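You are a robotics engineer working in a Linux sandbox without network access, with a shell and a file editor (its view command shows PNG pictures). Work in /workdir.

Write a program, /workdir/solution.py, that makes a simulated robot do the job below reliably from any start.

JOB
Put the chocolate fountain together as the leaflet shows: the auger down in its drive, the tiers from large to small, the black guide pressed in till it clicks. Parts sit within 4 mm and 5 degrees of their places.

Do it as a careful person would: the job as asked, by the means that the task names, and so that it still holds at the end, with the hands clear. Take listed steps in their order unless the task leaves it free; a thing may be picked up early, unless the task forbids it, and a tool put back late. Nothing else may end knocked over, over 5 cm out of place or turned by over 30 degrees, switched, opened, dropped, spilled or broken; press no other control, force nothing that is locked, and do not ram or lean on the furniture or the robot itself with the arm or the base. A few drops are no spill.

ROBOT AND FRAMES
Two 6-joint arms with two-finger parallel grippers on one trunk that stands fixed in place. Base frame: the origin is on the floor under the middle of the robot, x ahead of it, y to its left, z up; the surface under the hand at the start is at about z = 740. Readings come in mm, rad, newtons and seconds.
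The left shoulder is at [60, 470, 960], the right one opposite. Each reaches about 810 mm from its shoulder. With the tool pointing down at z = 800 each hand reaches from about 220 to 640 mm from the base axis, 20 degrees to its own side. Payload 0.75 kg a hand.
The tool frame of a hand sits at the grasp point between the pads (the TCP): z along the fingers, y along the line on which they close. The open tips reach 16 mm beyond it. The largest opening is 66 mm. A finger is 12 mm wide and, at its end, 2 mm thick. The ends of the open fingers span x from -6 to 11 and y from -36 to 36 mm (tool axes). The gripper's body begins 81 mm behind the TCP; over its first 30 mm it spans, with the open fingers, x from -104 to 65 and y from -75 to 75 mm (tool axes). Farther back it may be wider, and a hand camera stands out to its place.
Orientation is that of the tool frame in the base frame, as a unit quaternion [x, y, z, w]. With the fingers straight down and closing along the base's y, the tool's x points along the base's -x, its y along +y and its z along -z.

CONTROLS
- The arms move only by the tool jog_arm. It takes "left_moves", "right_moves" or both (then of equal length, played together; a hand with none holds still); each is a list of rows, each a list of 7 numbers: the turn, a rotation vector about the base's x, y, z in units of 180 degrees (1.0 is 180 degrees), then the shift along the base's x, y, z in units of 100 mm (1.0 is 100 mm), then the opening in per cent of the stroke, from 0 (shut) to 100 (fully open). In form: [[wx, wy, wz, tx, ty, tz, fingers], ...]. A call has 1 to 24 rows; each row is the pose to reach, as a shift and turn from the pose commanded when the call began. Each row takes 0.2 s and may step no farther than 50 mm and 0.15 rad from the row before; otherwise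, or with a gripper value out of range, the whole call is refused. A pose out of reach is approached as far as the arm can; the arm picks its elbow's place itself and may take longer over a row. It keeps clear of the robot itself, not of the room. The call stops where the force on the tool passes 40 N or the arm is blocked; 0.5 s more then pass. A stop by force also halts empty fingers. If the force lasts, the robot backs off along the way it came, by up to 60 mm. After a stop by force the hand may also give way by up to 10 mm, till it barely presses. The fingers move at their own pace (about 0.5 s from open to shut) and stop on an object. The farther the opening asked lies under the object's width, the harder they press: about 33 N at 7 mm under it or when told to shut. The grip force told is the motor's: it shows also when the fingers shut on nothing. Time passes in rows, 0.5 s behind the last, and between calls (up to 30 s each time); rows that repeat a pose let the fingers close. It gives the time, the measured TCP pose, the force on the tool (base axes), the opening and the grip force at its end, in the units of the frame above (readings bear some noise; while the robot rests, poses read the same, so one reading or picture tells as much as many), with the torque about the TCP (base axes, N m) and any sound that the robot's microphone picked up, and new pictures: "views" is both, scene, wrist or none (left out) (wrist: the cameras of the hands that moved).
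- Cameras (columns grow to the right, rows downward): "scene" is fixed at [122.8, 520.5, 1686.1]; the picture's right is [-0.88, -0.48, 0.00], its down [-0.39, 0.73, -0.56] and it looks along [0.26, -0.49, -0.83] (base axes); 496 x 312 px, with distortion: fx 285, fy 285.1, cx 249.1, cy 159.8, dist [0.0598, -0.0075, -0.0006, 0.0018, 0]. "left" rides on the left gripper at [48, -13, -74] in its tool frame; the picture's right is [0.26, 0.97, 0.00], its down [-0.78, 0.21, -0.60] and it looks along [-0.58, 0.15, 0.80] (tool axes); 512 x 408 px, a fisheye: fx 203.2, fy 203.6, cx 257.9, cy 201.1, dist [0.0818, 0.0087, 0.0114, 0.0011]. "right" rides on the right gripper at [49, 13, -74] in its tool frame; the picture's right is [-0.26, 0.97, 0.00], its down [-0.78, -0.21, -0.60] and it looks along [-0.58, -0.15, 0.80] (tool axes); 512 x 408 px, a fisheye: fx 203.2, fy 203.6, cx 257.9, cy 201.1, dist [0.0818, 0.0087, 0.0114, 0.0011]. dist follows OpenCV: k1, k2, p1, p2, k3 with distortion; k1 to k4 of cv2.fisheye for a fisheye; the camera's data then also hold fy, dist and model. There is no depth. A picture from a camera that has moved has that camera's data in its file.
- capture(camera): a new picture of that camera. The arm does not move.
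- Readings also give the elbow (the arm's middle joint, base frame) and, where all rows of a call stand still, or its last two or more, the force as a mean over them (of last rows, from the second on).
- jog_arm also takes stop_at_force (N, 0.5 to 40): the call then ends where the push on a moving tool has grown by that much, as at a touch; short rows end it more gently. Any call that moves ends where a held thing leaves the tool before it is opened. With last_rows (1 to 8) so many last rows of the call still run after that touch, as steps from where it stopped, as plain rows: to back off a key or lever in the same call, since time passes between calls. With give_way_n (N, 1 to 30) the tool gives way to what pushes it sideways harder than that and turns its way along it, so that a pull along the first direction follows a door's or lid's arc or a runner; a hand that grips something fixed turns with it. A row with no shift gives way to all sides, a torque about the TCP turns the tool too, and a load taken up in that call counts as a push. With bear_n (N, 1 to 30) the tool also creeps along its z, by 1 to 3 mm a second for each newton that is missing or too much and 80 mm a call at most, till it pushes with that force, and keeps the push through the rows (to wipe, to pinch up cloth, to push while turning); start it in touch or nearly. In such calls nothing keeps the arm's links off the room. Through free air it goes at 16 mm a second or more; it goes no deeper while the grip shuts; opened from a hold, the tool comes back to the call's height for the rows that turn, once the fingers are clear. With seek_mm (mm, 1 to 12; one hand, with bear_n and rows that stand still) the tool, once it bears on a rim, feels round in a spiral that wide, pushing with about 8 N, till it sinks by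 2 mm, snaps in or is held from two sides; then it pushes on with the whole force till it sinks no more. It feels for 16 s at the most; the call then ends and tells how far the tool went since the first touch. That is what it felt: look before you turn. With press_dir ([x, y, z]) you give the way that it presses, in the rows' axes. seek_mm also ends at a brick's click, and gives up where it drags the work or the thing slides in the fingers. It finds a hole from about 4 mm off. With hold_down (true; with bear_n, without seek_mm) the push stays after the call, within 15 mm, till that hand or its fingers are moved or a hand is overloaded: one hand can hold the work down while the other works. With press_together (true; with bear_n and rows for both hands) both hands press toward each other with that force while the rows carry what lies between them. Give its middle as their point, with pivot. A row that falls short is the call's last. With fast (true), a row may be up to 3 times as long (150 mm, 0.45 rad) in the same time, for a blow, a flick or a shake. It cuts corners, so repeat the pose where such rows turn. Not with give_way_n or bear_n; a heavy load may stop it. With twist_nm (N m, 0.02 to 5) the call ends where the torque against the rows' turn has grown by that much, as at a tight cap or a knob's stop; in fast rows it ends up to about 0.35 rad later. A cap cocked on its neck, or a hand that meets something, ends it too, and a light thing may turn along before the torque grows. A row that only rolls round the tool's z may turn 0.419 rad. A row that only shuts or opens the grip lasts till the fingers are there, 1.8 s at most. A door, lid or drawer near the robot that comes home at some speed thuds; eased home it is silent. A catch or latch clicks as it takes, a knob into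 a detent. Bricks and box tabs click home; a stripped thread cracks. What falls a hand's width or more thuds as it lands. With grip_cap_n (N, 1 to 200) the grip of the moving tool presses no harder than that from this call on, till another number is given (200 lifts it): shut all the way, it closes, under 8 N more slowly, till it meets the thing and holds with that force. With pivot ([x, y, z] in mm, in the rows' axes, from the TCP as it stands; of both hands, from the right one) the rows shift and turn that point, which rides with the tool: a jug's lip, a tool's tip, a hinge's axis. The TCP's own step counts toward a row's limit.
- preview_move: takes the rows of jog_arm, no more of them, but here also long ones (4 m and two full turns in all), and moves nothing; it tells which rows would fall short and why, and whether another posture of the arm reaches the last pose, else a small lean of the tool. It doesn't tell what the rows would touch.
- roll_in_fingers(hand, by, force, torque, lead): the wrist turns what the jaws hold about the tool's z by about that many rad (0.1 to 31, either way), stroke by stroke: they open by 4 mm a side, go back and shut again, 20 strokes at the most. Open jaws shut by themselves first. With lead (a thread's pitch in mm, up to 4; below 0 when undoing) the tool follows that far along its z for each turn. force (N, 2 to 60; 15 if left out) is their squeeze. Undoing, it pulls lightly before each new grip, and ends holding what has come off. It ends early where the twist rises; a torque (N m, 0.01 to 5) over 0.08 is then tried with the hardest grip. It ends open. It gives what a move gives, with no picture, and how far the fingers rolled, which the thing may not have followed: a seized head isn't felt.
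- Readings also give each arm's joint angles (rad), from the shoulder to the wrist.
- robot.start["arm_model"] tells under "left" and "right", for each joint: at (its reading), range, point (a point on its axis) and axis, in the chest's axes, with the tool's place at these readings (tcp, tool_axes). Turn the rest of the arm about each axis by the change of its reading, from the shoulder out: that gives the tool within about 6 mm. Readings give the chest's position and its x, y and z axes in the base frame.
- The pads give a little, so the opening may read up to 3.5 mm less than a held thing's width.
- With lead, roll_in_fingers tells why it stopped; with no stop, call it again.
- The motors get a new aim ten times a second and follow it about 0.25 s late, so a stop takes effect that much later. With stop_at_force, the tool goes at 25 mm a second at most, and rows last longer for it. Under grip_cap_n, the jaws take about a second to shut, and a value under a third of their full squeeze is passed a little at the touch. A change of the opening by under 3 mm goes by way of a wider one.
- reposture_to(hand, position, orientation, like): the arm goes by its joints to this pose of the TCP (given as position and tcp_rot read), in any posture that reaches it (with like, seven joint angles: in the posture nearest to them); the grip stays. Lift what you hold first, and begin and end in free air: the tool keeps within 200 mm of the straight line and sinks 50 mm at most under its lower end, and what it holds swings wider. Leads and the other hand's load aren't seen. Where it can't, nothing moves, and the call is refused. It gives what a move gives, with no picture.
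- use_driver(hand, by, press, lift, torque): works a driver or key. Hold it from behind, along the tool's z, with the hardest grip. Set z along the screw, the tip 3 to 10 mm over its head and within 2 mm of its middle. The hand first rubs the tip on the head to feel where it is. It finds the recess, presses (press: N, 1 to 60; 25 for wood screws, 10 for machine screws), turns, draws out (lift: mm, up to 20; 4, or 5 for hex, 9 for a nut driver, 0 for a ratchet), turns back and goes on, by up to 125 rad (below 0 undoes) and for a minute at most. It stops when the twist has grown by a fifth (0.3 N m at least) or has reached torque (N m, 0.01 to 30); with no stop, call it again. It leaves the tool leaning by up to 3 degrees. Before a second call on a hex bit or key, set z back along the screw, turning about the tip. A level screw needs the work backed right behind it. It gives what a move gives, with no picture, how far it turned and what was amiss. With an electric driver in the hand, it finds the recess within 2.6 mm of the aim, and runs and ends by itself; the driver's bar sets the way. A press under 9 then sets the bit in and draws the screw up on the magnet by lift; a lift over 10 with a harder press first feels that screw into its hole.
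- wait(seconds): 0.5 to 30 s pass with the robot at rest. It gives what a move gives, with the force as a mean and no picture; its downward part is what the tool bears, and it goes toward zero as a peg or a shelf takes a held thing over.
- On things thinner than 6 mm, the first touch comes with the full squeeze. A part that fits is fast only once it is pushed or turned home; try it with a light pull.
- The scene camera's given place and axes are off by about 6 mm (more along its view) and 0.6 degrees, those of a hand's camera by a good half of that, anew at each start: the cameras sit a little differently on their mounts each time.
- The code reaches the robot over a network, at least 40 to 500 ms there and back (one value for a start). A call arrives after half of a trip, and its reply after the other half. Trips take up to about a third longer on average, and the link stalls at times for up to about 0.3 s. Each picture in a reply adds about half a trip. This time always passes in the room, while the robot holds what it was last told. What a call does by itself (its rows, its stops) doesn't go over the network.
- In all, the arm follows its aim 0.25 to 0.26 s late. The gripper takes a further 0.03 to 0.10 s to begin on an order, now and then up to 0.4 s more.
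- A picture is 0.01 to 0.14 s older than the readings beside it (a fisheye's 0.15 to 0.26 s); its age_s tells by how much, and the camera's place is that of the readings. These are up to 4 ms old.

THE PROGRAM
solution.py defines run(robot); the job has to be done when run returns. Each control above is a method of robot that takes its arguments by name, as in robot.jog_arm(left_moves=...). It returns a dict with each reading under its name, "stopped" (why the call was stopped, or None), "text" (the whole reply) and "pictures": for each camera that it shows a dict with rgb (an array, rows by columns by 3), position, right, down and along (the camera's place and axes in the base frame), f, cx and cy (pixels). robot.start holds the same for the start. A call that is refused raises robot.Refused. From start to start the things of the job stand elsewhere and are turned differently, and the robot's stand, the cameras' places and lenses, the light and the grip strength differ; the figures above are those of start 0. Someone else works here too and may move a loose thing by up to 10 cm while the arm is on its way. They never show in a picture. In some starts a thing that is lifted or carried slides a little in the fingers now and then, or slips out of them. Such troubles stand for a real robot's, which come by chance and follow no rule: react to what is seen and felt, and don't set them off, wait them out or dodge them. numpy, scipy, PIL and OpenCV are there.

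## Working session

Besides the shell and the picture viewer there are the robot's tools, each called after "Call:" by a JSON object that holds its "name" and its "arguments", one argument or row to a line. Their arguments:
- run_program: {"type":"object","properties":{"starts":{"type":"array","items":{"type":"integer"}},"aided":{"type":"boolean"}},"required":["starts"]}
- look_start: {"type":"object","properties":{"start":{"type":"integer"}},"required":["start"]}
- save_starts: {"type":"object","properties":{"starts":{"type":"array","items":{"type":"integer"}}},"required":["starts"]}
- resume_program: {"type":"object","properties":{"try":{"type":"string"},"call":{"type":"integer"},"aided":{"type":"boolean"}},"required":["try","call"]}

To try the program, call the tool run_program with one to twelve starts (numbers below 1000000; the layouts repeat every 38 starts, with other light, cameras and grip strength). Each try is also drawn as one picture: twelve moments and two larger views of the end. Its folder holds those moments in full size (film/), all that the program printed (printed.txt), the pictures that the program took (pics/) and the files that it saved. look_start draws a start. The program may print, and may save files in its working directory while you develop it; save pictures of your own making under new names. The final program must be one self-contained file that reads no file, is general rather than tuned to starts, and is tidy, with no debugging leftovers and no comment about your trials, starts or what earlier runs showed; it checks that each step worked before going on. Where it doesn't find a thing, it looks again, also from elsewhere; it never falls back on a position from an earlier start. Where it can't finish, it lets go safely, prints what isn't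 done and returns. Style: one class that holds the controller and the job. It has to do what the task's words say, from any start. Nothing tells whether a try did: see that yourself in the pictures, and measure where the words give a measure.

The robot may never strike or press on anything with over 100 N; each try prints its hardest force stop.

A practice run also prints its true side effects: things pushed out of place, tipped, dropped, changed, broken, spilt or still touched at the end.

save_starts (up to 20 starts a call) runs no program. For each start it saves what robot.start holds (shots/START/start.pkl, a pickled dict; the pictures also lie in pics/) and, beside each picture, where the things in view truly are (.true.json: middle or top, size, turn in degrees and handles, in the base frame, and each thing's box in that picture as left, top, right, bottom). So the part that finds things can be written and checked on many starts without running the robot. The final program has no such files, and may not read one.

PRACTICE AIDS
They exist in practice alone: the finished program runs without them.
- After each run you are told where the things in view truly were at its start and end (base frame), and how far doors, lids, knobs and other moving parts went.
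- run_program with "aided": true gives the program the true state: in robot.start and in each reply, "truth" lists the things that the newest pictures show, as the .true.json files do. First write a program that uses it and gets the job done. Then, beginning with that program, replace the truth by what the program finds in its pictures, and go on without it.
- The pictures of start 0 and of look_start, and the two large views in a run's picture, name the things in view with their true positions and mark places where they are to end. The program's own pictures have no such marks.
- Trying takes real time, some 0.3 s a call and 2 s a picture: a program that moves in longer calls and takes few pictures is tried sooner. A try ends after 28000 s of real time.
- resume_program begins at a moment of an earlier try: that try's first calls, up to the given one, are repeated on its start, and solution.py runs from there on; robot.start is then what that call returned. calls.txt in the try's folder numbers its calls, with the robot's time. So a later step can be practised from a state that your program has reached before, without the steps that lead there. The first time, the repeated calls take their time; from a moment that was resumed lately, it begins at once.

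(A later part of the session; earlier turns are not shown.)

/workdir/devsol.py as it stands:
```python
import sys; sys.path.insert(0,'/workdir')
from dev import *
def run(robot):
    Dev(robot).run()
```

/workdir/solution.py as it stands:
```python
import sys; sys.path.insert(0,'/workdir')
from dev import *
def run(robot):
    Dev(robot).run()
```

```bash
cd /workdir && cat src/e_*.py src/f_*.py src/g_*.py
```

```text
# ---------------------------------------------------------------- how each part is held and where it goes

PAD_MIDDLE = 3.0
AZIMUTHS = np.radians(np.arange(-180, 180, 7.5))
DETOUR = 9.0


def handling(grasps, depth, on, seat, gates, mouth=0):
    """How a part is held and fitted.

    Each grasp is (radius, height, width, pitch, roll): the fingers close there, `depth` beyond the TCP.
    The part sits `seat` above the foot of the one it goes `on`. Its opening, at the height `mouth`, has to pass
    a narrow place at each of the `gates`, which are heights above that seat.
    """
    radii, heights, widths, pitches, rolls = np.array(grasps, float).T
    rotations, pinch = attitude(0.0, np.radians(pitches), np.radians(rolls)), np.array([PAD_MIDDLE, 0, depth])
    return SimpleNamespace(holds=pose(rotations, np.c_[-radii, 0 * radii, heights] - rotations @ pinch), pinch=pinch,
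                           heights=heights, widths=widths, opening=min(widths.max() + 24, STROKE),
                           on=on, seat=seat, gates=gates, mouth=UP * mouth)


def across(height, width, *pitches):
    return [(0, height, width, pitch, 0) for pitch in pitches]


PARTS = {
    "basin": handling([(86, 26, 2, 44, 90), (86, 26, 2, 44, -90)], 4, "base", 75, [22]),
    "column": handling(across(137, 37.6, 45, 55, 65, 75, 85), 2, "basin", 2.5, [19]),
    "auger": handling(across(201, 8, 70, 80, 90, 100) + across(135, 22, 60, 75, 90), 7, "column", 5, [180, 162.5, 13]),
    "large": handling(across(36.7, 50.2, 45, 53, 60, 66), 4, "column", 51, [110, 40.5], 24),
    "middle": handling(across(32.7, 44.2, 45, 53, 60, 65), 4, "column", 95.5, [69, 36.3], 20),
    "small": handling(across(29.5, 38.2, 45, 53, 60, 64), 4, "column", 135, [33], 17),
    "crown": handling(across(24, 53.8, 45, 53, 60), 4, "column", 173, [12]),
    "guide": handling(across(29, 16, 35, 45, 53, 60), 7, "crown", 9, [30, 9]),
}
SEARCH_ORDER = ("base", "basin", "large", "holder", "column", "middle", "small", "crown", "guide")
OVERLOOKS = np.array([(50, 310, 310, 80, 20), (-110, 330, 330, 35, 10), (-130, 130, 340, 22, 13)])
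MEETING_PLACES = [pose(EYE, (x, y, z)) for x in (330, 410) for y in (-90, 0, 90) for z in (900, 960)]


def lying(name, yaw):
    """The frame of a long part that lies with its middle over the origin and its top towards the yaw."""
    shape = SHAPES[name]
    return pose(spin(2, yaw) @ spin(1, np.pi / 2), shape.radius * UP) @ pose(EYE, -shape.middle)


class Trouble(Exception):
    """A step that did not go as planned."""


class Fountain:
    """The controller of both arms and the job that they do."""

    def __init__(self, robot):
        self.robot, self.things, self.done, self.random = robot, {}, ["base"], np.random.default_rng(0)
        self.arms = [SimpleNamespace(name=name, side=side, offset=np.zeros(6), lead=np.zeros((2, 6)), aim=None,
                                     shoulder=np.add(robot.start["chest position"], [60, 470 * side, 0]),
                                     opening=STROKE, held=None, grip=None, turn=0.0)
                     for name, side in (("left", 1), ("right", -1))]
        self.clicked, self.keyed, self.keep_out = False, False, ()
        self.scene = make_shot(robot.start["pictures"]["scene"]).frame
        self.note(robot.start)
        for arm in self.arms:
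            arm.mount = inverse(self.tool(arm)) @ make_shot(robot.start["pictures"][arm.name]).frame

    # ------------------------------------------------------------ readings and motion

    def note(self, reply):
        """Take over the readings of a reply; the tool's pose refines the coarse joint angles."""
        weights = np.array([4e-3] * 3 + [0.5] * 3)
        for arm in self.arms:
            signs = np.array([-arm.side, 1, 1, -arm.side, 1, -arm.side])
            q = np.delete(reply[f"{arm.name}_joint angles"], 2) * signs
            told = pose(Rotation.from_quat(reply[f"{arm.name}_tcp_rot"]).as_matrix(), reply[f"{arm.name}_position"])
            links = chain(arm.shoulder, q)
            slope = weights[:, None] * joint_twists(links, links.tool[:3, 3])
            miss = weights * twist_between(links.tool, told)
            arm.read = q + np.linalg.solve(slope.T @ slope + np.eye(6), slope.T @ miss)
            arm.width = reply[f"{arm.name}_gripper_width"]
            arm.force = np.array(reply[f"{arm.name}_wrist_force"])
        heard = str(reply.get("heard"))
        self.clicked = "snap" in heard or "click" in heard or self.clicked and "pop" not in heard
        return reply

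    def joints(self, arm):
        return arm.read + arm.offset

    def tool(self, arm):
        return chain(arm.shoulder, self.joints(arm)).tool

    def other(self, arm):
        return self.arms[arm is self.arms[0]]

    def send(self, arm, aims, **options):
        """Command a row for each of these joint aims, with more rows where a step would be too long."""
        if arm.aim is None:
            here = chain(arm.shoulder, arm.read).tool
            self.note(self.robot.reposture_to(hand=arm.name, position=here[:3, 3].tolist(),
                                              orientation=Rotation.from_matrix(here[:3, :3]).as_quat().tolist()))
            arm.aim = joints_for(arm.shoulder, here)
        rows, pending = [arm.aim], list(aims)[::-1]
        while pending:
            step = twist_between(*chain(arm.shoulder, [rows[-1], pending[-1]]).tool)
            count = int(max(length(step[:3]) / 47, length(step[3:]) / 0.14)) + 1
            if count == 1:
                rows.append(pending.pop())
            else:
                pending.extend(np.linspace(pending[-1], rows[-1], count + 1)[1:-1])
        for batch in np.array_split(rows[1:], (len(rows) + 22) // 24):
            origin, *frames = chain(arm.shoulder, np.vstack([arm.aim, batch])).tool
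            steps = np.array([twist_between(origin, frame) for frame in frames])
            moves = np.c_[steps[:, 3:] / np.pi, steps[:, :3] / 100, np.full(len(steps), arm.opening * 100 / STROKE)]
            reply = self.note(self.robot.jog_arm(**{f"{arm.name}_moves": moves.tolist()}, **options))
            arm.aim = batch[-1]
            if reply["stopped"]:
                arm.aim = None
                break
        return reply

    def drive(self, arm, path, learn=True, force=np.zeros(3)):
        """Follow a path of true joint angles, leading each joint by its sag, its friction and the force to exert."""
        aims, at, joints = [], arm.read, np.arange(6)
        links = chain(arm.shoulder, path[-1])
        strain = COMPLIANCE * (force @ joint_twists(links, links.tool[:3, 3])[:3])
        for want in np.asarray(path) - arm.offset:
            way = np.where(np.abs(want - at) * LEVERS > 0.25, np.sign(want - at), 0)
            sag, play = joint_slack(arm.shoulder, want)
            side = (way > 0).astype(int)
            lead = way * (play + arm.lead[side, joints])
            aims.append(want - sag + lead + strain)
            at = np.where(way != 0, want, at)
        reply = self.send(arm, aims + [aims[-1]] * 2 + [aims[-1] - 0.6 * lead])
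        if reply["stopped"]:
            raise Trouble(f"the {arm.name} arm was stopped: {reply['stopped']}")
        if learn:
            miss = np.clip(way * (want - arm.read), -0.008, 0.008)
            arm.lead[side, joints] = np.clip(arm.lead[side, joints] + 0.3 * miss, -0.008, 0.012)
        return reply

    def line(self, arm, goal, step=20.0, learn=False):
        """Move the tool straight to the goal frame."""
        start = self.tool(arm)
        twist = twist_between(start, goal)
        shares = eased(max(length(twist[:3]), 250 * length(twist[3:])) / step)
        path = joints_for(arm.shoulder, twisted(start, shares * twist))
        if joint_room(path).min() < -0.12 or np.abs(np.diff(np.vstack([self.joints(arm), path]), axis=0)).max() > 1:
            raise Trouble(f"the {arm.name} arm cannot follow a straight line there")
        self.drive(arm, path, learn)

    def settle(self, arm, goal, point=np.zeros(3), within=1.0, tries=5):
        """Bring a point that rides with the tool to where the goal frame puts it, by small turns of the joints."""
        for _ in range(tries):
            links = chain(arm.shoulder, self.joints(arm))
            here = carry(links.tool, point)
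            miss = np.r_[carry(goal, point) - here, twist_between(links.tool, goal)[3:]]
            if length(miss[:3]) < within and length(miss[3:]) < 0.02:
                break
            weights = np.array([1, 1, 1, 25, 25, 25]) * (1 if length(miss[3:]) < 0.02 else np.repeat([1, 6], 3))
            slope = weights[:, None] * joint_twists(links, here)
            turns = np.linalg.solve(slope.T @ slope + 1500 * np.eye(6), slope.T @ (weights * miss))
            self.drive(arm, [self.joints(arm) + turns])

    def set_fingers(self, arm, opening, **options):
        arm.opening = float(np.clip(opening, 0, STROKE))
        self.send(arm, [arm.aim if arm.aim is not None else arm.read] * 3, **options)

    # ------------------------------------------------------------ keeping clear

    def load(self, arm):
        return None if arm.held is None else load_balls(self.things[arm.held].shape, arm.grip)

    def clearance(self, arm, q, width, load=None, skip=(), others=None):
        """The least gap between the arm and everything else, for any array of joint angles.

        `others` are the postures of the other arm to keep clear of; by default its present one.
        """
        centres, radii = arm_balls(arm, np.nan_to_num(q), width, load)
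        board = local(self.things["board"].frame, centres)
        gaps = np.min([PLATFORM.gap(centres)] + [shape.gap(board) for shape in SURROUNDINGS + self.keep_out], 0)
        for name, thing in self.things.items():
            if name not in skip and all(name != a.held for a in self.arms):
                gaps = np.minimum(gaps, thing.shape.gap(local(thing.frame, centres)))
        other = self.other(arm)
        spare, cargo = (-5, None) if other.held in skip else (8, self.load(other))
        for posture in [self.joints(other)] if others is None else others:
            places, sizes = arm_balls(other, posture, other.width, cargo)
            distances, nearest = cKDTree(places).query(centres, k=3, distance_upper_bound=130)
            gaps = np.minimum(gaps, (distances - np.r_[sizes, 0][nearest]).min(-1) - spare)
        return np.where(joint_room(q) > -0.12, (gaps - radii).min(-1), -99)

    def route(self, arm, goal, margin=25.0):
        """Corners of a path in joint space that keeps clear of everything and keeps a held part upright."""
        start, width, load = self.joints(arm), max(arm.width, 0), self.load(arm)
        if joint_room(goal) < -0.12:
            return None
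        first, last = chain(arm.shoulder, [start, goal]).tool
        end_gaps = np.minimum(self.clearance(arm, [start, goal], width, load), margin) - 2

        def passable(a, b):
            path = np.linspace(a, b, int(length((b - a) * LEVERS) / 18) + 3)
            tools = chain(arm.shoulder, path).tool
            need = np.minimum(end_gaps[0] + 0.2 * length(tools[:, :3, 3] - first[:3, 3]),
                              end_gaps[1] + 0.2 * length(tools[:, :3, 3] - last[:3, 3]))
            upright = np.maximum(tools[:, 2, :3] @ first[2, :3], tools[:, 2, :3] @ last[2, :3]).min()
            level = load is None or upright > min(0.93, np.sqrt(0.5 + 0.5 * first[2, :3] @ last[2, :3]) - 0.03)
            return level and (self.clearance(arm, path, width, load) >= np.minimum(need, margin)).all()

        for count, spread in ((60, 50), (150, 90), (400, 130)):
            shares = np.clip(self.random.uniform(-0.3, 1.3, (count, 1)), 0, 1)
            tools = twisted(first, shares * twist_between(first, last))
            shifts = spread * (self.random.normal(size=(count, 3)) + [-0.3, 0, 1.2])
            nodes = joints_for(arm.shoulder, pose(spin(2, self.random.normal(size=count) * spread / 200)
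                                                  @ tools[:, :3, :3], tools[:, :3, 3] + shifts))
            nodes = nodes[joint_room(nodes) > 0.05]
            nodes = np.vstack([start, goal, nodes[self.clearance(arm, nodes, width, load) > margin + 5]])
            costs, checked = length((nodes[:, None] - nodes) * LEVERS) + 40, set()
            for _ in range(2 * count):
                before = shortest_path(costs, indices=1, return_predecessors=True, method="D")[1]
                if before[0] < 0:
                    break
                order = [0]
                while order[-1] != 1:
                    order.append(before[order[-1]])
                for a, b in zip(order, order[1:]):
                    if (a, b) not in checked and not passable(nodes[a], nodes[b]):
                        costs[a, b] = costs[b, a] = 0
                        break
                    checked.add((a, b))
                else:
                    return nodes[order]
        return None

    # ------------------------------------------------------------ looking

    def calibrate_mount(self, arm):
        """Find where the camera really sits on the hand, from the edges of the open fingers."""
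        shot = make_shot(self.robot.start["pictures"][arm.name])
        shot.frame, shot.free = arm.mount, {"mount": np.diag([3, 3, 3, 0.004, 0.004, 0.004])}
        edges = FINGER_EDGES + [0, arm.width / 2, 0]
        fingers = body(block((0, 0, 0), (0, 0, 0), lambda eye: np.vstack([edges, edges * [1, -1, 1]])), pose())
        fit_outlines([shot], [fingers], 22, 200)
        if fingers.support > 0.7:
            arm.mount = shot.frame

    def shot_of(self, picture, arm=None):
        """A picture just taken by this arm's camera, or by the fixed one, with what the arms hide in it."""
        shot = make_shot(picture)
        shot.arm, shot.frame = arm, self.scene
        if arm:
            shot.read, shot.frame = arm.read, self.tool(arm) @ arm.mount
            cover(shot, carry(self.tool(arm), [(24, y, -95) for y in range(-72, 73, 6)]), np.full(25, 12.0))
        for each in self.arms:
            cover(shot, *arm_balls(each, self.joints(each), each.width))
        return shot

    def photograph(self, *arms):
        self.note(self.robot.wait(seconds=0.5))
        return [self.shot_of(self.robot.capture(camera=arm.name)["pictures"][arm.name], arm) for arm in arms]

    def measure(self, shots, doubts, search=8.0, drift=1.0):
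        """Fit the arms' joint offsets, and the things named in doubts (mm across, mm up, rad), to the shots."""
        sigma = drift * JOINT_DOUBT
        for number, shot in enumerate(shots):
            shot.frame, shot.free = self.scene, {"scene": drift * np.diag([1.5, 1.5, 1.5, 0.002, 0.002, 0.002])}
            if shot.arm:
                links = chain(shot.arm.shoulder, shot.read + shot.arm.offset)
                shot.frame = links.tool @ shot.arm.mount
                shot.free = {shot.arm.name: joint_twists(links, shot.frame[:3, 3]) * sigma,
                             number: np.diag([0.4, 0.4, 0.4, 0.002, 0.002, 0.002])}
        for name, thing in self.things.items():
            across, up, lean = doubts.get(name, (0.7, 0.3, 0))
            thing.free, centre = {}, carry(thing.frame, thing.shape.middle)
            for arm in self.arms:
                if arm.held == name:
                    links = chain(arm.shoulder, self.joints(arm))
                    thing.frame, centre = links.tool @ arm.grip, links.tool[:3, 3]
                    thing.free[arm.name] = joint_twists(links, thing.frame[:3, 3]) * sigma
            tilts = [UP] if thing.shape.profile is None else thing.frame[:3, :2].T
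            thing.free[name] = np.c_[slides(np.diag([across, across, up])), lean * twists(thing.frame, tilts, centre)]
        before = {name: thing.frame for name, thing in self.things.items()}
        result = fit_outlines(shots, list(self.things.values()), search)
        self.scene = next((shot.frame for shot in shots if shot.arm is None), self.scene)
        for name, thing in self.things.items():
            thing.seen = thing.frame
            if name not in doubts:
                thing.frame = before[name]
        for arm in self.arms:
            arm.offset = arm.offset + sigma * result.value.get(arm.name, 0)
            if arm.held:
                thing = self.things[arm.held]
                arm.grip = inverse(self.tool(arm)) @ thing.seen if arm.held in doubts else arm.grip
                thing.frame = self.tool(arm) @ arm.grip
        return result

    def confirm(self, name, shots, doubts, search):
        """Measure, and make sure that the named part shows where it is thought to be."""
        self.measure(shots, doubts, search)
        if self.things[name].support < 0.35:
            raise Trouble(f"the {name} is not where it was expected")
```

```bash
cd /workdir && cat src/h_*.py
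```

```text
    # ------------------------------------------------------------ choosing postures

    def rate(self, arm, tools, width, load=None, skip=(), others=(), reserve=0.0):
        """The cost of sequences of tool frames (..., steps, 4, 4); infinite where they cannot be followed."""
        q = joints_for(arm.shoulder, tools)
        room = joint_room(q - reserve * np.array([0, 0, 1, 0, 0.3, 0])).min(-1)
        swing, gap = np.abs(np.diff(np.nan_to_num(q), axis=-2)).max((-1, -2)), np.zeros(room.shape)
        possible = (room > 0) & (swing < 0.8)
        if possible.any():
            gap[possible] = self.clearance(arm, q[possible], width, load, skip, others).min(-1)
        cost = 0.1 / (np.clip(room, 0, 0.5) + 0.05) + 15 / np.clip(gap + 2, 1, 35) + swing
        return np.where(gap > 1.5, cost, np.inf)

    def place_costs(self, arm, name, frame, holds, rise, reserve=0.0):
        """Tool frames and costs, by hold and azimuth, for lowering a part to frame from `rise` above."""
        tools = frame @ pose(spin(2, AZIMUTHS)) @ holds[:, None]
        steps = [shifted(tools, height * UP) for height in np.linspace(rise, 0, 4)] + [backed(tools, 45)]
        width = min(PARTS[name].widths[0] + 14, STROKE)
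        return tools, self.rate(arm, np.stack(steps, -3), width, skip=(name, "board"), reserve=reserve)

    def passage(self, start, end):
        """The cost of carrying a part from one posture to another: the forearm should not have to roll over."""
        roll = np.nan_to_num(np.abs(start - end)[..., 3])
        return 0.2 * roll + 4 * np.maximum(roll - 1.8, 0)

    def seat(self, name):
        return self.things[PARTS[name].on].frame @ pose(EYE, PARTS[name].seat * UP)

    def rise(self, name):
        """How far above its seat a part is clear of all that is already assembled."""
        tops = [self.things[n].frame[2, 3] + SHAPES[n].height for n in self.done]
        return max(tops) + 20 - self.seat(name)[2, 3]

    def plan(self, arm, name, frame, others=()):
        """The cost and the tool frame of the best grasp of a part at frame, with a view to fitting it."""
        part = PARTS[name]
        grasps = frame @ pose(spin(2, AZIMUTHS)) @ part.holds[:, None]
        steps = np.stack([backed(grasps, 65), backed(grasps, 30), grasps, shifted(grasps, 50 * UP * (not others))], -3)
        taking = self.rate(arm, steps, part.opening, skip=(name, "board"), others=others, reserve=0.2)
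        if not np.isfinite(taking).any():
            return np.inf, None
        places, fitting = self.place_costs(arm, name, self.seat(name), part.holds, self.rise(name), 0.22)
        fitting = fitting[:, None] + self.passage(joints_for(arm.shoulder, grasps)[:, :, None],
                                                  joints_for(arm.shoulder, places)[:, None])
        detour = DETOUR
        if name == "auger":
            fitting = np.where(np.cos(6 * (AZIMUTHS[:, None] - AZIMUTHS)) > 0.99, fitting, np.inf)
            detour = DETOUR * np.where(part.heights[:, None] > 190, 2, 1)
        costs = taking + np.minimum(fitting.min(-1), detour)
        return costs.min(), grasps[np.unravel_index(costs.argmin(), costs.shape)]

    def ways_to(self, arm, frame, rise, keyed=False):
        """The frames that the held part can be brought to by turning frame about its axis, with costs, best first."""
        tools, costs = self.place_costs(arm, arm.held, frame, inverse(arm.grip)[None], rise)
        costs = costs[0] + self.passage(self.joints(arm), joints_for(arm.shoulder, tools[0]))
        usable = np.isfinite(costs) & ((np.cos(6 * AZIMUTHS) > 0.99) | (not keyed))
        return [(costs[i], tools[0, i] @ arm.grip) for i in np.argsort(costs) if usable[i]]

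    def board_places(self, name, arms):
        """Free places on the board for a part to stand, near to these arms."""
        board = self.things["board"].frame
        spots = carry(board, [(x, y, 0) for x in range(-140, 141, 10) for y in range(-380, 381, 10)])
        gaps = np.min([thing.shape.gap(local(thing.frame, spots + UP * height)) for height in (5, 40, 110)
                       for other, thing in self.things.items() if other not in ("board", name)], 0) - SHAPES[name].radius
        reach = np.max([length(spots - arm.shoulder) for arm in arms], 0)
        costs, places = np.where(gaps > 12, reach - 2 * np.minimum(gaps, 50), np.inf), []
        while len(places) < 10 and np.isfinite(costs).any():
            places.append(pose(EYE, spots[costs.argmin()]))
            costs[length(spots - places[-1][:3, 3]) < 40] = np.inf
        return places

    def viewpoints(self, arm, points, others=None, across=None):
        """The postures from which the arm's camera best shows these points, if given across a direction."""
        count, middle = 2500, points.mean(0)
        towards = np.arctan2(*(middle - arm.shoulder)[1::-1]) + self.random.normal(size=count) * 0.6
        dip, distance = self.random.uniform(0.1, 0.9, count), self.random.uniform(130, 380, count)
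        sight = attitude(towards, np.pi / 2 - dip, self.random.uniform(-2, 2, count))
        eyes, rotations = middle - distance[:, None] * sight[..., 2], sight @ spin(1, self.random.uniform(0, 0.3, count))
        q = joints_for(arm.shoulder, pose(rotations, eyes - rotations @ arm.mount[:3, 3]))
        cost = distance / 100 + 2 * np.abs(dip - 0.45) + 0.001 * length((q - self.joints(arm)) * LEVERS)
        if across is not None:
            cost += 3 * (np.cos(towards) * across[0] + np.sin(towards) * across[1]) ** 2
        rays = unit(np.einsum("nki,nij->nkj", points - eyes[:, None], rotations))
        framed = (np.abs(rays[..., 1]) < 0.6) & (rays[..., 0] > -0.33) & (rays[..., 0] < 0.15)
        cost = np.where(joint_room(q) > 0.03, cost + 4 * (1 - framed.mean(1)), np.inf)
        best = np.argsort(cost)[:250]
        best = best[np.isfinite(cost[best])]
        best = best[self.clearance(arm, q[best], STROKE, others=others) > 28] if len(best) else best
        other = self.other(arm)
        balls, radii = arm_balls(other, others[-1] if others else self.joints(other), other.width)
        for i in best:
            rays = points - eyes[i]
            along = np.clip((balls - eyes[i]) @ rays.T / length(rays) ** 2, 0, 1)
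            blocked = (length(eyes[i] + along[..., None] * rays - balls[:, None]) < radii[:, None]).any(0)
            cost[i] += 4 * blocked.mean()
        return [q[i] for i in best[np.argsort(cost[best])][:4]]

    def travel_to_any(self, arm, postures):
        """Go to the first of the postures that there is a free way to, and tell which it was."""
        for number, q in enumerate(postures):
            corners = self.route(arm, q)
            if corners is not None:
                step = 42 if arm.held is None else 32
                self.drive(arm, np.vstack([a + (b - a) * eased(length((b - a) * LEVERS) / step)
                                           for a, b in zip(corners, corners[1:])]))
                return number
        return None

    def travel(self, arm, *tools):
        number = self.travel_to_any(arm, joints_for(arm.shoulder, np.array(tools)))
        if number is None:
            raise Trouble(f"no free way for the {arm.name} arm")
        return number

    def watch(self, arm, points, others=None, across=None):
        arm.opening = STROKE
        return self.travel_to_any(arm, self.viewpoints(arm, points, others, across)) is not None

    def park(self, arm):
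        rest = pose(attitude(-0.4 * arm.side, 0.45), arm.shoulder + [270, -70 * arm.side, 170])
        if length(rest[:3, 3] - self.tool(arm)[:3, 3]) > 40:
            self.travel(arm, rest)

    # ------------------------------------------------------------ taking and passing on

    def span(self, arm, name):
        """How wide a part is where the arm grips it."""
        part = PARTS[name]
        return part.widths[np.abs(part.heights - local(arm.grip, part.pinch)[2]).argmin()]

    def grips(self, arm, name):
        span = self.span(arm, name)
        return arm.width > 0.8 and abs(arm.width + 1.3 - span) < 0.15 * span + 3.5

    def pick(self, arm, name, tool):
        """Take a part with this grasp, from the board or from the other hand."""
        part, thing, other = PARTS[name], self.things[name], self.other(arm)
        hold = inverse(thing.frame) @ tool
        if other.held is None:
            self.park(other)
        arm.opening = part.opening
        self.travel(arm, backed(tool, 65))
        for distance, doubt, search in ((28, 4, 14), (0, 2, 6)):
            doubts = (1, 1, 0.02) if other.held else (doubt, 0.3, 0.002)
            self.confirm(name, self.photograph(arm, *[other] * bool(other.held)), {name: doubts}, search)
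            goal = backed(thing.frame @ hold, distance)
            self.line(arm, goal, 8, True)
            self.settle(arm, goal, part.pinch, 1.5)
        arm.grip = inverse(self.tool(arm)) @ thing.frame
        self.set_fingers(arm, 0)
        self.set_fingers(arm, 0)
        if not self.grips(arm, name):
            raise Trouble(f"the fingers closed to {arm.width:.0f} mm on the {name}")
        arm.held = name
        if other.held:
            self.let_go(other)
        else:
            self.lift(arm, 65 if name == "auger" else 50)
        self.confirm(name, self.photograph(arm), {name: (2, 1.5, 0.015 if name == "auger" else 0.05)}, 16)

    def over_seat(self, name):
        """Whether a part is on the axis of the fountain, or over it."""
        return "base" in self.things and length((self.things[name].frame - self.things["base"].frame)[:2, 3]) < 20

    def lift(self, arm, height):
        """Raise the held part by so much, or clear of the fountain if it is on it."""
        if self.over_seat(arm.held):
            height = self.rise(arm.held) - self.miss(arm)[2]
        if height > 10:
            self.line(arm, shifted(self.tool(arm), height * UP), 10)

    def let_go(self, arm):
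        name, arm.held = arm.held, None
        self.set_fingers(arm, self.span(arm, name) + 16)
        self.line(arm, backed(self.tool(arm), 45), 10)

    def bring(self, arm, frames, lift):
        """Carry the held part to just above the first of these frames that it can get to, and tell which."""
        if not frames:
            raise Trouble(f"no place to bring the {arm.held} to")
        frame = frames[self.travel(arm, *[shifted(f, lift * UP) @ inverse(arm.grip) for f in frames])]
        self.confirm(arm.held, self.photograph(arm), {arm.held: (1, 1, 0.015)}, 10)
        return frame

    def put_on_board(self, arm, frames):
        name, frame = arm.held, self.bring(arm, frames, 40)
        self.line(arm, shifted(frame, 10 * UP) @ inverse(arm.grip), 8)
        self.line(arm, shifted(frame, -4 * UP) @ inverse(arm.grip), 3)
        self.things[name].frame = pose(frame[:3, :3], np.r_[(self.tool(arm) @ arm.grip)[:2, 3], frame[2, 3]])
        self.let_go(arm)
        self.confirm(name, self.photograph(arm), {name: (2, 0.3, 0.002)}, 10)
        self.line(arm, shifted(self.tool(arm), 30 * UP))

    def reachable(self, arm, places, count):
        """For each place, so many frames that the held part can be brought to there, with their costs."""
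        for place in places:
            for cost, frame in self.ways_to(arm, place, 40)[:3 * count:3]:
                above = joints_for(arm.shoulder, shifted(frame, 40 * UP) @ inverse(arm.grip))
                if self.clearance(arm, above, arm.width, self.load(arm), others=[]) > 12:
                    yield cost, frame

    def pass_on(self, arm):
        """Bring the held part to where the other hand can best take it: the auger in the air, the rest on the board."""
        name, other, options = arm.held, self.other(arm), []
        places = MEETING_PLACES if name == "auger" else self.board_places(name, self.arms)
        for cost, frame in self.reachable(arm, places, 3 if name == "auger" else 1):
            others = [joints_for(arm.shoulder, frame @ inverse(arm.grip))] if name == "auger" else []
            options.append((cost + self.plan(other, name, frame, others)[0], frame))
        frames = [frame for cost, frame in sorted(options, key=lambda option: option[0]) if np.isfinite(cost)][:4]
        if name == "auger":
            self.bring(arm, frames, 0)
        else:
            self.put_on_board(arm, frames)

    def set_down(self, arm):
        """Leave a held part on the board; the auger, which cannot stand, is laid flat."""
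        if arm.held:
            self.lift(arm, 0)
            places = self.board_places(arm.held, [arm])
            if arm.held == "auger":
                places = [place @ lying("auger", yaw) for place in places for yaw in (0, np.pi / 2, -np.pi / 2)]
            self.put_on_board(arm, [frame for _, frame in self.reachable(arm, places, 1)])

    # ------------------------------------------------------------ fitting

    def goal(self, arm, height, shift=(0, 0), yaw=0.0):
        """The tool frame that puts the held part so high above its seat."""
        return self.seat(arm.held) @ pose(spin(2, arm.turn + yaw), np.r_[shift, height]) @ inverse(arm.grip)

    def miss(self, arm):
        """Where the mouth of the held part is, from its place on the seat."""
        mouth = PARTS[arm.held].mouth
        return local(self.seat(arm.held), carry(self.tool(arm) @ arm.grip, mouth)) - mouth

    def look_at_fit(self, arm, widely=False):
        """Measure the held part and the one it goes on with both hands; search widely if it is not where it was."""
        name, shots = arm.held, self.photograph(*self.arms)
        under = {PARTS[name].on: (1, 0.1, 0)}
        if not widely:
            self.measure(shots, {name: (1, 1, 0.02), **under}, 6)
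        if widely or self.things[name].support < 0.55:
            self.confirm(name, shots, {name: (1.8, 1.5, 0.05), **under}, 22)

    def align(self, arm, height):
        mouth = PARTS[arm.held].mouth
        self.lower(arm, height + 1)
        for _ in range(3):
            self.settle(arm, self.goal(arm, height), carry(arm.grip, mouth), 1.2)
            self.look_at_fit(arm)
            if length(self.miss(arm)[:2]) < 2.5:
                break
        self.settle(arm, self.goal(arm, height), carry(arm.grip, mouth), 0.8)

    def feel_round(self, arm, height, radius, swing):
        """Circle once with the held part under a light push, turning it to and fro by `swing`."""
        tools = [self.goal(arm, height - 0.2 * a, radius * np.array([np.cos(a), np.sin(a)]), swing * np.sin(a))
                 for a in np.linspace(0, 2 * np.pi, 13)] + [self.goal(arm, height - 2)]
        path = joints_for(arm.shoulder, np.array(tools))
        near = np.abs(np.nan_to_num(path) - self.joints(arm)).max(-1) < 1
        self.drive(arm, np.vstack([self.joints(arm), path[near & (joint_room(path) > -0.12)]]), False)

    def lower(self, arm, height, gate=None):
        """Lower the held part in short strokes, feeling round where it catches; tell whether it got there.

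        With a gate, it has got there once it is clearly below that height.
        """
        while self.miss(arm)[2] > height + 4:
            aim = max(self.miss(arm)[2] - 13, height)
            enough = gate - 4 if gate is not None and aim == height else aim + 5
            self.line(arm, self.goal(arm, aim), 3.5)
            for radius in (1.2, 2.2, 3.2):
                if self.miss(arm)[2] > enough:
                    self.feel_round(arm, aim, radius, 0.15 * radius * (arm.held == "auger" and aim < 30))
            if self.miss(arm)[2] > enough or aim == height:
                return self.miss(arm)[2] <= enough
        return True

    def thread(self, arm, gate):
        """Bring the held part past a narrow place."""
        for _ in range(4):
            self.align(arm, gate + 7)
            if self.lower(arm, max(gate - 8, -2), gate):
                return
            self.line(arm, self.goal(arm, self.miss(arm)[2] + 8), 4)
            self.look_at_fit(arm, True)
        raise Trouble(f"the {arm.held} does not slide on")

    def fit(self, arm, ways):
        """Put the held part on its seat, turned as in one of these frames, while the other hand watches."""
        name, other, self.clicked = arm.held, self.other(arm), False
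        part, seat, rise = PARTS[name], self.seat(name), self.rise(name)
        frame = ways[self.travel(arm, *[shifted(frame, rise * UP) @ inverse(arm.grip) for frame in ways])]
        arm.turn = turn_of(seat[:3, :3].T @ frame[:3, :3])[2]
        level = part.gates[0 if name == "auger" else -1] + part.mouth[2]
        points = carry(seat, [(x, y, level + z) for x, y in ((-25, 0), (25, 0), (0, -25), (0, 25)) for z in (-10, 30)])
        postures = [joints_for(arm.shoulder, self.goal(arm, height)) for height in (rise, rise / 2, 0, part.gates[-1])]
        self.watch(other, points, postures, unit(self.tool(arm)[:2, 2]))
        self.look_at_fit(arm, True)
        for gate in part.gates:
            self.thread(arm, gate)
        self.lower(arm, 1)
        self.line(arm, self.goal(arm, -3), 4)
        self.look_at_fit(arm)
        if name == "guide":
            self.press(arm)
        elif self.miss(arm)[2] > 5:
            raise Trouble(f"the {name} does not go down to its seat")
        self.drive(arm, [self.joints(arm)], False)
        self.things[name].frame = self.seat(name) @ pose(spin(2, arm.turn * (name == "auger")))
        self.let_go(arm)
        if not self.inspect(name) or name not in self.done:
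            raise Trouble(f"the {name} does not sit in its place")

    def inspect(self, name):
        """Tell whether a loose part shows on the fountain; it counts as done if it sits right there."""
        thing, shots = self.things[name], self.photograph(*self.arms)
        self.measure(shots, {name: (1, 3, 0.03)}, 12)
        miss = inverse(self.seat(name)) @ thing.frame
        upright = miss[2, 2] > np.cos(np.radians(4))
        if thing.support > 0.35 and upright and length(miss[:3, 3]) < 4 and (self.clicked or name != "guide"):
            thing.frame = self.seat(name) @ pose(spin(2, turn_of(miss[:3, :3])[2]))
            self.done.append(name)
        return thing.support > 0.35

    def press(self, arm):
        """Press the held guide straight down, a little harder each time, till it clicks."""
        for force in (4, 8, 12, 16):
            if not self.clicked:
                self.drive(arm, [joints_for(arm.shoulder, shifted(self.tool(arm), -2 * UP))] * 3, False, -force * UP)
        if not self.clicked:
            raise Trouble("the guide does not click")
```

```bash
cd /workdir && cat src/i_*.py src/j_*.py dev.py lib.py summ.py mock.py
```

```text
    # ------------------------------------------------------------ finding the things

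    def overlook(self, arm, x, y, z, azimuth, pitch):
        """Shots from a pose over this arm's half of the board, or from as near to that as it can get."""
        place = carry(self.things["board"].frame, (x, y * arm.side, z))
        places = place + np.linspace(0, 0.5, 11)[:, None] * (arm.shoulder - place) * [1, 1, 0]
        q = joints_for(arm.shoulder, pose(attitude(-arm.side * np.radians(azimuth), np.radians(pitch)), places))
        arm.opening = STROKE
        return [] if self.travel_to_any(arm, q[joint_room(q) > 0.15]) is None else self.photograph(arm)

    def look_round(self, stray=0.0):
        """Shots of the whole board by both hands, from the usual poses or so far astray of them."""
        shots = []
        for view in OVERLOOKS:
            for arm in self.arms:
                shots += self.overlook(arm, *(view + stray * self.random.uniform(-1, 1, 5) * [50, 60, 0, 20, 8]))
            shots.append(self.shot_of(self.robot.capture(camera="scene")["pictures"]["scene"]))
        return shots

    def fit_board(self, shots):
        """Fit the board and the arms' joint offsets to the outline of the wood."""
        woods = [wood_only(shot) for shot in shots]
        self.measure([shot for shot in woods if shot.arm is None], {"board": (20, 0, 0.03)}, 20, 0.5)
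        for arm in self.arms:
            self.measure([shot for shot in woods if shot.arm is arm], {"board": (0.1, 0, 0)}, 45, 5)
        self.measure(woods, {"board": (8, 0, 0.01)}, 12, 4)
        self.measure(shots, {"board": (3, 0, 0.005)}, 0, 2)
        return self.things["board"].support > 0.55

    def free_places(self, name, step, beyond):
        """A grid over the board and so far beyond it, but for where other things stand."""
        x, y = np.mgrid[-180 - beyond:181 + beyond:step, -420 - beyond:421 + beyond:step].reshape(2, -1)
        places = carry(self.things["board"].frame, np.c_[x, y, 0 * x])
        for other, thing in self.things.items():
            if other not in (name, "board") and thing.frame[2, 2] > 0.9:
                places = places[length(local(thing.frame, places)[:, :2]) > thing.shape.radius + 8]
        return places

    def find(self, name, shots):
        """Look for a thing that stands upright anywhere on the board."""
        board, shape, places = self.things["board"].frame, SHAPES[name], self.free_places(name, 5, 10)
        others = list(self.things.values())
        scores = sweep(shots, [edge_field(shot, 1.5, others) for shot in shots], shape, board[:3, :3], places)
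        if name == "guide":
            scores += 15 * darkness(shots, places + 14 * UP, others) - 15
        if scores.max() > 8:
            self.things[name] = body(shape, pose(board[:3, :3], places[scores.argmax()]))
            if name == "holder" and "auger" not in self.done:
                self.things["auger"] = body(SHAPES["auger"], self.things[name].frame @ AUGER_IN_HOLDER)

    def find_knob(self, shots):
        """Turn the base so that its knob lies where the shots show it: its drive is turned likewise."""
        base = self.things["base"]
        frames = base.frame @ pose(spin(2, np.radians(np.arange(0, 360, 2)))) @ KNOB_PLACE
        scores = darkness(shots, frames[:, :3, 3] + 6 * frames[:, :3, 2], self.things.values())
        knob = body(KNOB, frames[(np.roll(scores, 1) + scores + np.roll(scores, -1)).argmax()])
        for thing in shots + [base]:
            thing.free = {}
        knob.free = {"turn": 0.06 * twists(knob.frame, UP, base.frame[:3, 3])}
        fit_outlines(shots, [knob, base], 3)
        base.frame = pose((knob.frame @ inverse(KNOB_PLACE))[:3, :3], base.frame[:3, 3])
        return knob.support > 0.4 and knob.count > 8

    def find_things(self, shots):
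        """Find whatever is not known yet, and fit all loose things and the arms' joint offsets together."""
        hands = [shot for shot in shots if shot.arm]

        def refine(doubt, search):
            loose = [name for name in self.things if name not in self.done or len(self.done) == 1]
            self.measure(shots, {name: (doubt, 0, 0.003 * doubt * (SHAPES[name].profile is None)) for name in loose},
                         search, doubt)

        for name in SEARCH_ORDER:
            if name not in self.things:
                self.find(name, hands)
            if name in ("large", "guide"):
                refine(3, 4)
        refine(1.5, 0)
        for name in SEARCH_ORDER + ("auger",):
            if name in self.things and name not in self.done[1:] and self.things[name].support < 0.4:
                del self.things[name]
        self.keyed = self.keyed or "base" in self.things and self.find_knob(hands)

    def survey(self):
        """Find all things that are not assembled yet, and look again from elsewhere while any is missing."""
        self.keep_out = (OVER_BOARD,)
        self.things = {name: thing for name, thing in self.things.items() if name in self.done + ["board"]}
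        for attempt in range(3):
            shots = self.look_round(min(attempt, 1))
            if self.fit_board(shots):
                self.find_things(shots)
            if self.keyed and len(self.things) == len(SHAPES):
                break
        self.keep_out = ()

    def begin(self):
        pictures = self.robot.start["pictures"]
        for arm in self.arms:
            self.calibrate_mount(arm)
        shots = [self.shot_of(pictures["scene"])] + [self.shot_of(pictures[arm.name], arm) for arm in self.arms]
        self.things["board"] = body(SHAPES["board"], find_board(shots))
        self.survey()

    # ------------------------------------------------------------ the job

    def advance(self, name):
        """Take the next step with a part: take it, fit it, or pass it to the other hand."""
        holder = next((arm for arm in self.arms if arm.held), None)
        if name not in self.things or "base" not in self.things:
            raise Trouble(f"the {name} or the base is nowhere to be seen")
        if holder:
            ways = self.ways_to(holder, self.seat(name), self.rise(name), name == "auger")
            if ways and ways[0][0] < DETOUR:
                return self.fit(holder, [frame for _, frame in ways[:4]])
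            self.pass_on(holder)
            if not holder.held:
                return None
        takers = [arm for arm in self.arms if arm is not holder]
        plans = [self.plan(arm, name, self.things[name].frame, [self.joints(holder)] if holder else []) for arm in takers]
        best = np.argmin([cost for cost, _ in plans])
        if plans[best][1] is None:
            raise Trouble(f"the {name} is out of reach")
        return self.pick(takers[best], name, plans[best][1])

    def draw_back(self, arm):
        """Open an empty hand that is shut, and take it up and away from whatever it is near."""
        if arm.opening == 0:
            self.set_fingers(arm, min(arm.width + 24, STROKE))
        for back, up in ((50, 0), (30, 0), (0, 120), (0, 60)):
            goal = shifted(backed(self.tool(arm), back), up * UP)
            q = joints_for(arm.shoulder, np.array([self.tool(arm), goal]))
            gaps = self.clearance(arm, q, arm.width)
            if joint_room(q[1]) > 0 and np.abs(q[1] - q[0]).max() < 0.8 and gaps[1] > min(gaps[0], 15) and (
                    gaps[0] < 20 if back else goal[2, 3] < BOARD_TOP + 300):
                self.line(arm, goal, 12)

    def recover(self, name):
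        """After a mishap: draw a held part clear, or draw the empty hands back and look for the part."""
        self.note(self.robot.wait(seconds=1.0))
        for arm in self.arms:
            if arm.held and not self.grips(arm, name):
                arm.held = None
        for arm in self.arms:
            if not arm.held:
                self.draw_back(arm)
        for arm in self.arms:
            if arm.held:
                self.lift(arm, 0)
                return self.measure(self.photograph(arm), {name: (3, 3, 0.1)}, 20)
        if name not in self.things or not self.over_seat(name) or not self.inspect(name):
            self.survey()

    def install(self, name):
        mishaps, upset = 0, False
        for _ in range(30):
            try:
                if upset:
                    self.recover(name)
                else:
                    self.advance(name)
                upset = False
            except (Trouble, self.robot.Refused) as trouble:
                print(f"{name}: {trouble}")
                mishaps, upset = mishaps + 1, True
            if name in self.done or mishaps > 6:
                break
        return name in self.done

    def finish(self):
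        """Set down what is still held and take both hands clear."""
        for step in (self.set_down, self.draw_back, self.park):
            for arm in self.arms:
                try:
                    step(arm)
                except (Trouble, self.robot.Refused) as trouble:
                    print(f"while clearing the {arm.name} hand: {trouble}")

    def run(self):
        try:
            self.begin()
        except (Trouble, self.robot.Refused) as trouble:
            print(f"survey: {trouble}")
        for name in PARTS:
            if not self.install(name):
                break
        self.finish()
        left = [name for name in PARTS if name not in self.done]
        print("Not fitted: " + ", ".join(left) if left else "The fountain is assembled and its guide has clicked.")


def run(robot):
    Fountain(robot).run()
from lib import *
import traceback
LOG=open('log.txt','a') if '/runs/' in os.getcwd() else None
def log(*a):
    if LOG: print(*a,file=LOG,flush=True)
class Counted:
    def __init__(s,robot): s.r=robot; s.n=0; s.start=robot.start; s.Refused=robot.Refused; s.last=robot.start; s.truth={}
    def __getattr__(s,k):
        def call(**kw):
            s.n+=1; o=getattr(s.r,k)(**kw); s.last=o
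            if o.get('truth'): s.truth.update({NAMES[t['name']]:t for t in (o['truth']['things'] if isinstance(o['truth'],dict) else o['truth'])})
            extra={a:b for a,b in o.items() if a not in('text','pictures','truth','stopped','t','taken','stops so far') and not a.startswith(('left_','right_','chest','stopped')) and 'joints allow' not in a}
            if extra or o.get('stopped'): log('  [%d %s t=%s]'%(s.n,k,o.get('t')),o.get('stopped'),str(extra)[:300])
            return o
        return call
def traced(name,show):
    def f(s,*a,**k):
        log(f'{name} #{s.robot.n} ',show(s,*a,**k)); return getattr(Fountain,name)(s,*a,**k)
    return f
class Dev(Fountain):
    n=0
    def __init__(s,robot,state=None):
        if state is None: super().__init__(Counted(robot))
        else:
            d=load(state); s.robot=Counted(robot); s.robot.n=d['n']; s.__dict__.update(d['rest']); s.things=thaw(d['things'],False); s.note(s.robot.r.wait(seconds=.5)); s.robot.n+=1
    def mark(s,tag):
        pickle.dump(dict(n=s.robot.n,rest={k:v for k,v in s.__dict__.items() if k not in('robot','things')},things=freeze(s.things)),open(f'state_{tag}.pkl','wb')); log('mark',tag,s.robot.n)
    def keep(s,shots,tag='',before=None):
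        pickle.dump(dict(tag=tag,shots=[bare(x) for x in shots],things=freeze(s.things),arms=s.arms,before=before,truth=dict(s.robot.truth)),open('look%03d.pkl'%s.n,'wb')); s.n+=1
    def measure(s,shots,doubts,*a,**k):
        snap=dict(things=freeze(s.things),arms=copy.deepcopy(s.arms),args=(doubts,a,k))
        before={n:s.things[n].frame if all(x.held!=n for x in s.arms) else [s.tool(x)@x.grip for x in s.arms if x.held==n][0] for n in doubts}
        r=super().measure(shots,doubts,*a,**k); s.keep(shots,list(doubts),snap)
        if doubts: log('  look',s.n-1,*[f"{n} {s.things[n].support:.2f}/{s.things[n].count} d{twist_between(before[n],s.things[n].frame)[:3]} tilt{np.degrees(s.things[n].frame[:2,2])}" for n in list(doubts)[:2]])
        return r
    pick=traced('pick',lambda s,arm,name,tool:f"{name} {arm.name} pitch {np.degrees(np.arccos(-tool[2,2])):.0f} az {np.degrees(np.arctan2(tool[1,2],tool[0,2])):.0f} at {s.things[name].frame[:3,3]}")
    pass_on=traced('pass_on',lambda s,arm:arm.name)
    fit=traced('fit',lambda s,arm,ways:f"{arm.held} {arm.name} width {arm.width}")
    thread=traced('thread',lambda s,arm,gate:gate)
    let_go=traced('let_go',lambda s,arm:f"{arm.held} {arm.width}")
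    def drive(s,arm,path,learn=True,*a,**k):
        r=super().drive(arm,path,learn,*a,**k)
        if arm.held and not learn and length(s.miss(arm)[:2])<15: log('    ->',len(path),s.miss(arm),'F',arm.force,'w',arm.width)
        return r
    def watch(s,arm,points,*a,**k):
        ok=super().watch(arm,points,*a,**k); log('  watch',ok,(s.tool(arm)@arm.mount)[:3,3]-points.mean(0)); return ok
    def look_round(s,*a):
        shots=super().look_round(*a); s.nsurvey=getattr(s,'nsurvey',0)+1
        pickle.dump(dict(shots=[bare(x) for x in shots],arms=s.arms,things=freeze(s.things),done=s.done,scene=s.scene,truth=dict(s.robot.truth)),open(f'survey{s.nsurvey}.pkl','wb')); return shots
    def survey(s):
        super().survey(); T={n:true_frame(n,t) for n,t in (s.robot.truth or truth(start_number())).items() if n in SHAPES}
        log('SURVEY',s.nsurvey,'keyed',s.keyed,'yaw %.1f'%(57*twist_between(T['base'],s.things['base'].frame)[5]) if 'base' in s.things else '','missing',[n for n in SHAPES if n not in s.things],*[f"{n[:4]} {length(t.frame[:3,3]-T[n][:3,3]):.0f}:{t.support:.2f}" for n,t in s.things.items() if n in T])
    def advance(s,name):
        try: return super().advance(name)
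        except Trouble as e: log('TROUBLE',name,e); raise
    def inspect(s,name):
        ok=super().inspect(name); M=inverse(s.seat(name))@s.things[name].seen; log('  INSPECT',name,name in s.done,M[:3,3],'tilt %.1f sup %.2f/%d'%(np.degrees(np.arccos(min(1,M[2,2]))),s.things[name].support,s.things[name].count)); return ok
    def recover(s,name):
        log('recover',name,s.robot.n)
        try: return super().recover(name)
        except Trouble as e: log('TROUBLE',name,'(recover)',e); raise
    def install(s,name):
        try: ok=super().install(name)
        except BaseException as e: log(traceback.format_exc()); log('TROUBLE',name,'CRASH',repr(e)); print('CRASH',name,repr(e)); ok=False
        if not ok: log('TROUBLE',name,'FAILED'); s.mark('fail'); return ok
        t=s.robot.truth.get(name,{}); log('SEATED',name,{k:t.get(k) for k in('centre','tilt','foot_top_z','yaw')})
        s.mark(name); log('wall',round(time.time()-T0),'cpu',round(time.process_time())); return ok
T0=time.time()
# dev: load all src parts into one namespace
import glob as _g, pickle, json
_src=''.join(open(_f).read() for _f in sorted(_g.glob('/workdir/src/[a-z]_*.py')))
import linecache as _lc; _lc.cache['<src>']=(len(_src),None,_src.splitlines(True),'<src>')
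exec(compile(_src,'<src>','exec'))
np.set_printoptions(linewidth=200,suppress=True,precision=1)
NAMES={'fountain base':'base','fountain basin':'basin','fountain column':'column','fountain auger':'auger','large tier':'large','middle tier':'middle','small tier':'small','fountain crown':'crown','auger guide':'guide','walnut serving board':'board','auger holder':'holder','fountain leaflet':'leaflet'}
def load(f): return pickle.load(open(f,'rb'))
def save(f,im): cv2.imwrite(f,im[...,::-1])
def truth(st):
    T={}
    for c in ['scene','left','right']:
        for t in json.load(open(f'/workdir/shots/{st%38}/pics/000_{c}.true.json'))['things']: T[NAMES[t['name']]]=t
    return T
def tile(ims,cols):
    while len(ims)%cols: ims=ims+[0*ims[0]]
    return np.vstack([np.hstack(ims[k:k+cols]) for k in range(0,len(ims),cols)])
def dark_mask(shot):
    g=cv2.GaussianBlur(shot.rgb.max(2),(0,0),1.5)<62
    g=cv2.morphologyEx(g.astype(np.uint8),cv2.MORPH_OPEN,np.ones((7,7),np.uint8))
    n,lab=cv2.connectedComponents(g); keep=set(lab[330:].ravel()); keep.discard(0)
    shot.depth*=cv2.dilate(np.isin(lab,list(keep)).astype(np.uint8),np.ones((7,7),np.uint8))==0
def overlay(shot,bodies,size=600,focus=None,pad=15,gamma=0.7,box=None,spacing=4,flip=True):
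    cols=[(0,255,0),(255,0,255),(0,255,255),(255,255,0),(255,80,0),(0,100,255)]
    U=[project(shot,visible_edges(shot,b.frame,b,bodies,spacing)[0]) if getattr(b,'only',None) in (None,shot) else np.zeros((0,2)) for b in bodies]
    if box is not None: c,half=np.array(box[:2]),box[2]
    elif focus is None or not sum(len(U[i]) for i in focus): c,half=np.array(shot.rgb.shape[1::-1])/2,shot.rgb.shape[1]/2
    else: uv=np.vstack([U[i] for i in focus]); c=(uv.min(0)+uv.max(0))/2; half=(uv.max(0)-uv.min(0)).max()/2+pad
    s=size/(2*half)*(-1 if flip and shot.fisheye else 1); A=np.array([[s,0,size/2-s*c[0]],[0,s,size/2-s*c[1]]])
    im=cv2.warpAffine((255*(shot.rgb/255.)**gamma).astype(np.uint8),A,(size,size),flags=cv2.INTER_CUBIC)
    for k,uv in enumerate(U):
        for p in uv@A[:,:2].T+A[:,2]: cv2.circle(im,(int(p[0]*16),int(p[1]*16)),17,cols[k%6],-1,cv2.LINE_AA,4)
    return im

def true_frame(name,t):
    if name=='board': return pose(spin(2,np.radians(t['yaw']+90)),t['centre'][:2]+[754])
    F=pose(spin(2,np.radians(t['yaw'])),t['centre'][:2]+[t['foot_top_z'][0]])
    return F@pose(EYE,(0,5,0)) if name=='base' else F
import os,re,copy,time
def start_number(): return int(re.search(r'start(\d+)',os.getcwd()).group(1))
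def freeze(things): return {n:(t.frame.copy(),getattr(t,'seen',t.frame).copy(),t.support,t.count) for n,t in things.items()}
def thaw(d,seen=True):
    out={}
    for n,(f,s,sup,c) in d.items(): out[n]=body(SHAPES[n],s if seen else f); out[n].support=sup; out[n].count=c
    return out
def bare(shot):
    s=copy.copy(shot); s.arm=shot.arm and SimpleNamespace(**vars(shot.arm)); s.image=None; s.depth=np.minimum(shot.depth,6e4).astype(np.uint16); return s
def revive(s):
    s.image=cv2.GaussianBlur((s.rgb.astype(np.float32)/255)**2.2,(0,0),0.6); s.depth=s.depth.astype(np.float32); return s
import sys,glob,re
for d in sorted(glob.glob(f'/workdir/runs/{sys.argv[1]}_start*'),key=lambda d:int(d.split('start')[1])):
    L=open(d+'/log.txt').read().split('\n'); out=[]; cur=None; feel=0; thr=0
    for l in L:
        if l.startswith('pick'): out.append(l.split()[3][0].upper())
        if l.startswith('    -> 14 '): feel+=1
        if l.startswith('SEATED'):
            m=re.search(r"'foot_top_z': \[(\d+)",l); out.append(f"{l.split()[1][:3]}{m.group(1) if m else ''}"+(f'~{feel}' if feel else '')+' |'); feel=0
        if l.startswith('TROUBLE'): out.append('\n    !'+re.sub(r'stopped in row \d+ \(\w+ hand\): |; the commanded.*|\(the readings.*','',l[8:])+'\n   ')
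        if l.startswith('SURVEY'): out.append('S'+l.split()[1]+(' unkeyed' if 'False' in l else '')+''.join(re.findall(r"missing (\[.+?\])",l.replace('[]','')))+' '.join(['']+[f'{a}{b}' for a,b in re.findall(r"(\w+) (\d+):",l) if int(b)>12]+[f'yaw{y}' for y in re.findall(r"yaw (\S+)",l) if abs(float(y))>2.5]))
        if l.startswith('LOCATE'): out.append('@'+''.join(re.findall(r"'centre': (\[.*?\])|$",l)[:1])+' tilt'+''.join(re.findall(r"'tilt': (\d+)",l)))
        if "'heard'" in l: out.append('<'+re.search(r"'heard': '(.*?)'",l).group(1)+'>')
    print(d.split('start')[1],' '.join(out),[l for l in L if l.startswith('wall')][-1:])
from lib import *
import sys
class Stub:
    Refused=KeyError
    def __init__(s,S): s.start=S
    def wait(s,**k): return None
class Mock(Fountain):
    def note(s,r): return super().note(r) if r else r
    def drive(s,arm,path,learn=True,force=None):
        arm.read=np.array(path[-1]); arm.width=arm.width if arm.opening==0 else arm.opening
        if force is not None: s.clicked=True
    def set_fingers(s,arm,o,**k): arm.opening=min(o,STROKE); arm.width=arm.opening or max(s.span(arm,s.cur)-1.3,2)
    def photograph(s,*a): return []
    def measure(s,*a,**k):
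        for t in s.things.values(): t.support=.8
        for a in s.arms:
            if a.held: s.things[a.held].frame=s.tool(a)@a.grip
    def survey(s): pass
    def begin(s): pass
    def install(s,n): s.cur=n; r=super().install(n); s.out.append('|' if r else 'FAIL '+n); return r
    def pick(s,arm,name,tool): s.cur=name; s.out.append(name[:2]+arm.name[0].upper()); return super().pick(arm,name,tool)
    def watch(s,*a,**k):
        ok=super().watch(*a,**k)
        if not ok: s.out.append('nowatch')
        return ok
def mock(st,noise=5,seed=0,cls=Mock,edit=None):
    f=cls(Stub(load(f'/workdir/shots/{st}/start.pkl'))); f.out=[]; r=np.random.default_rng(st+100*seed); d=np.r_[r.normal(size=2)*noise,0]
    f.things={n:body(SHAPES[n],shifted(true_frame(n,t),d)) for n,t in truth(st).items() if n in SHAPES}
    for a in f.arms: a.read=joints_for(a.shoulder,pose(attitude(0,.2),(340,a.side*160,1090)))
    if edit: edit(f)
    import io,contextlib; b=io.StringIO(); t0=time.time()
    with contextlib.redirect_stdout(b): f.run()
    print(st,*f.out,sorted(set(b.getvalue().split('\n')[:-2])) or '',round(time.time()-t0),flush=True); return f
if __name__=='__main__':
    for st in eval(sys.argv[1]): mock(st,seed=int(sys.argv[2]) if len(sys.argv)>2 else 0)
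```

```bash
cd /workdir && cp devsol.py solution.py && python -c "import lib, dev" && nproc
```

```text
2
```

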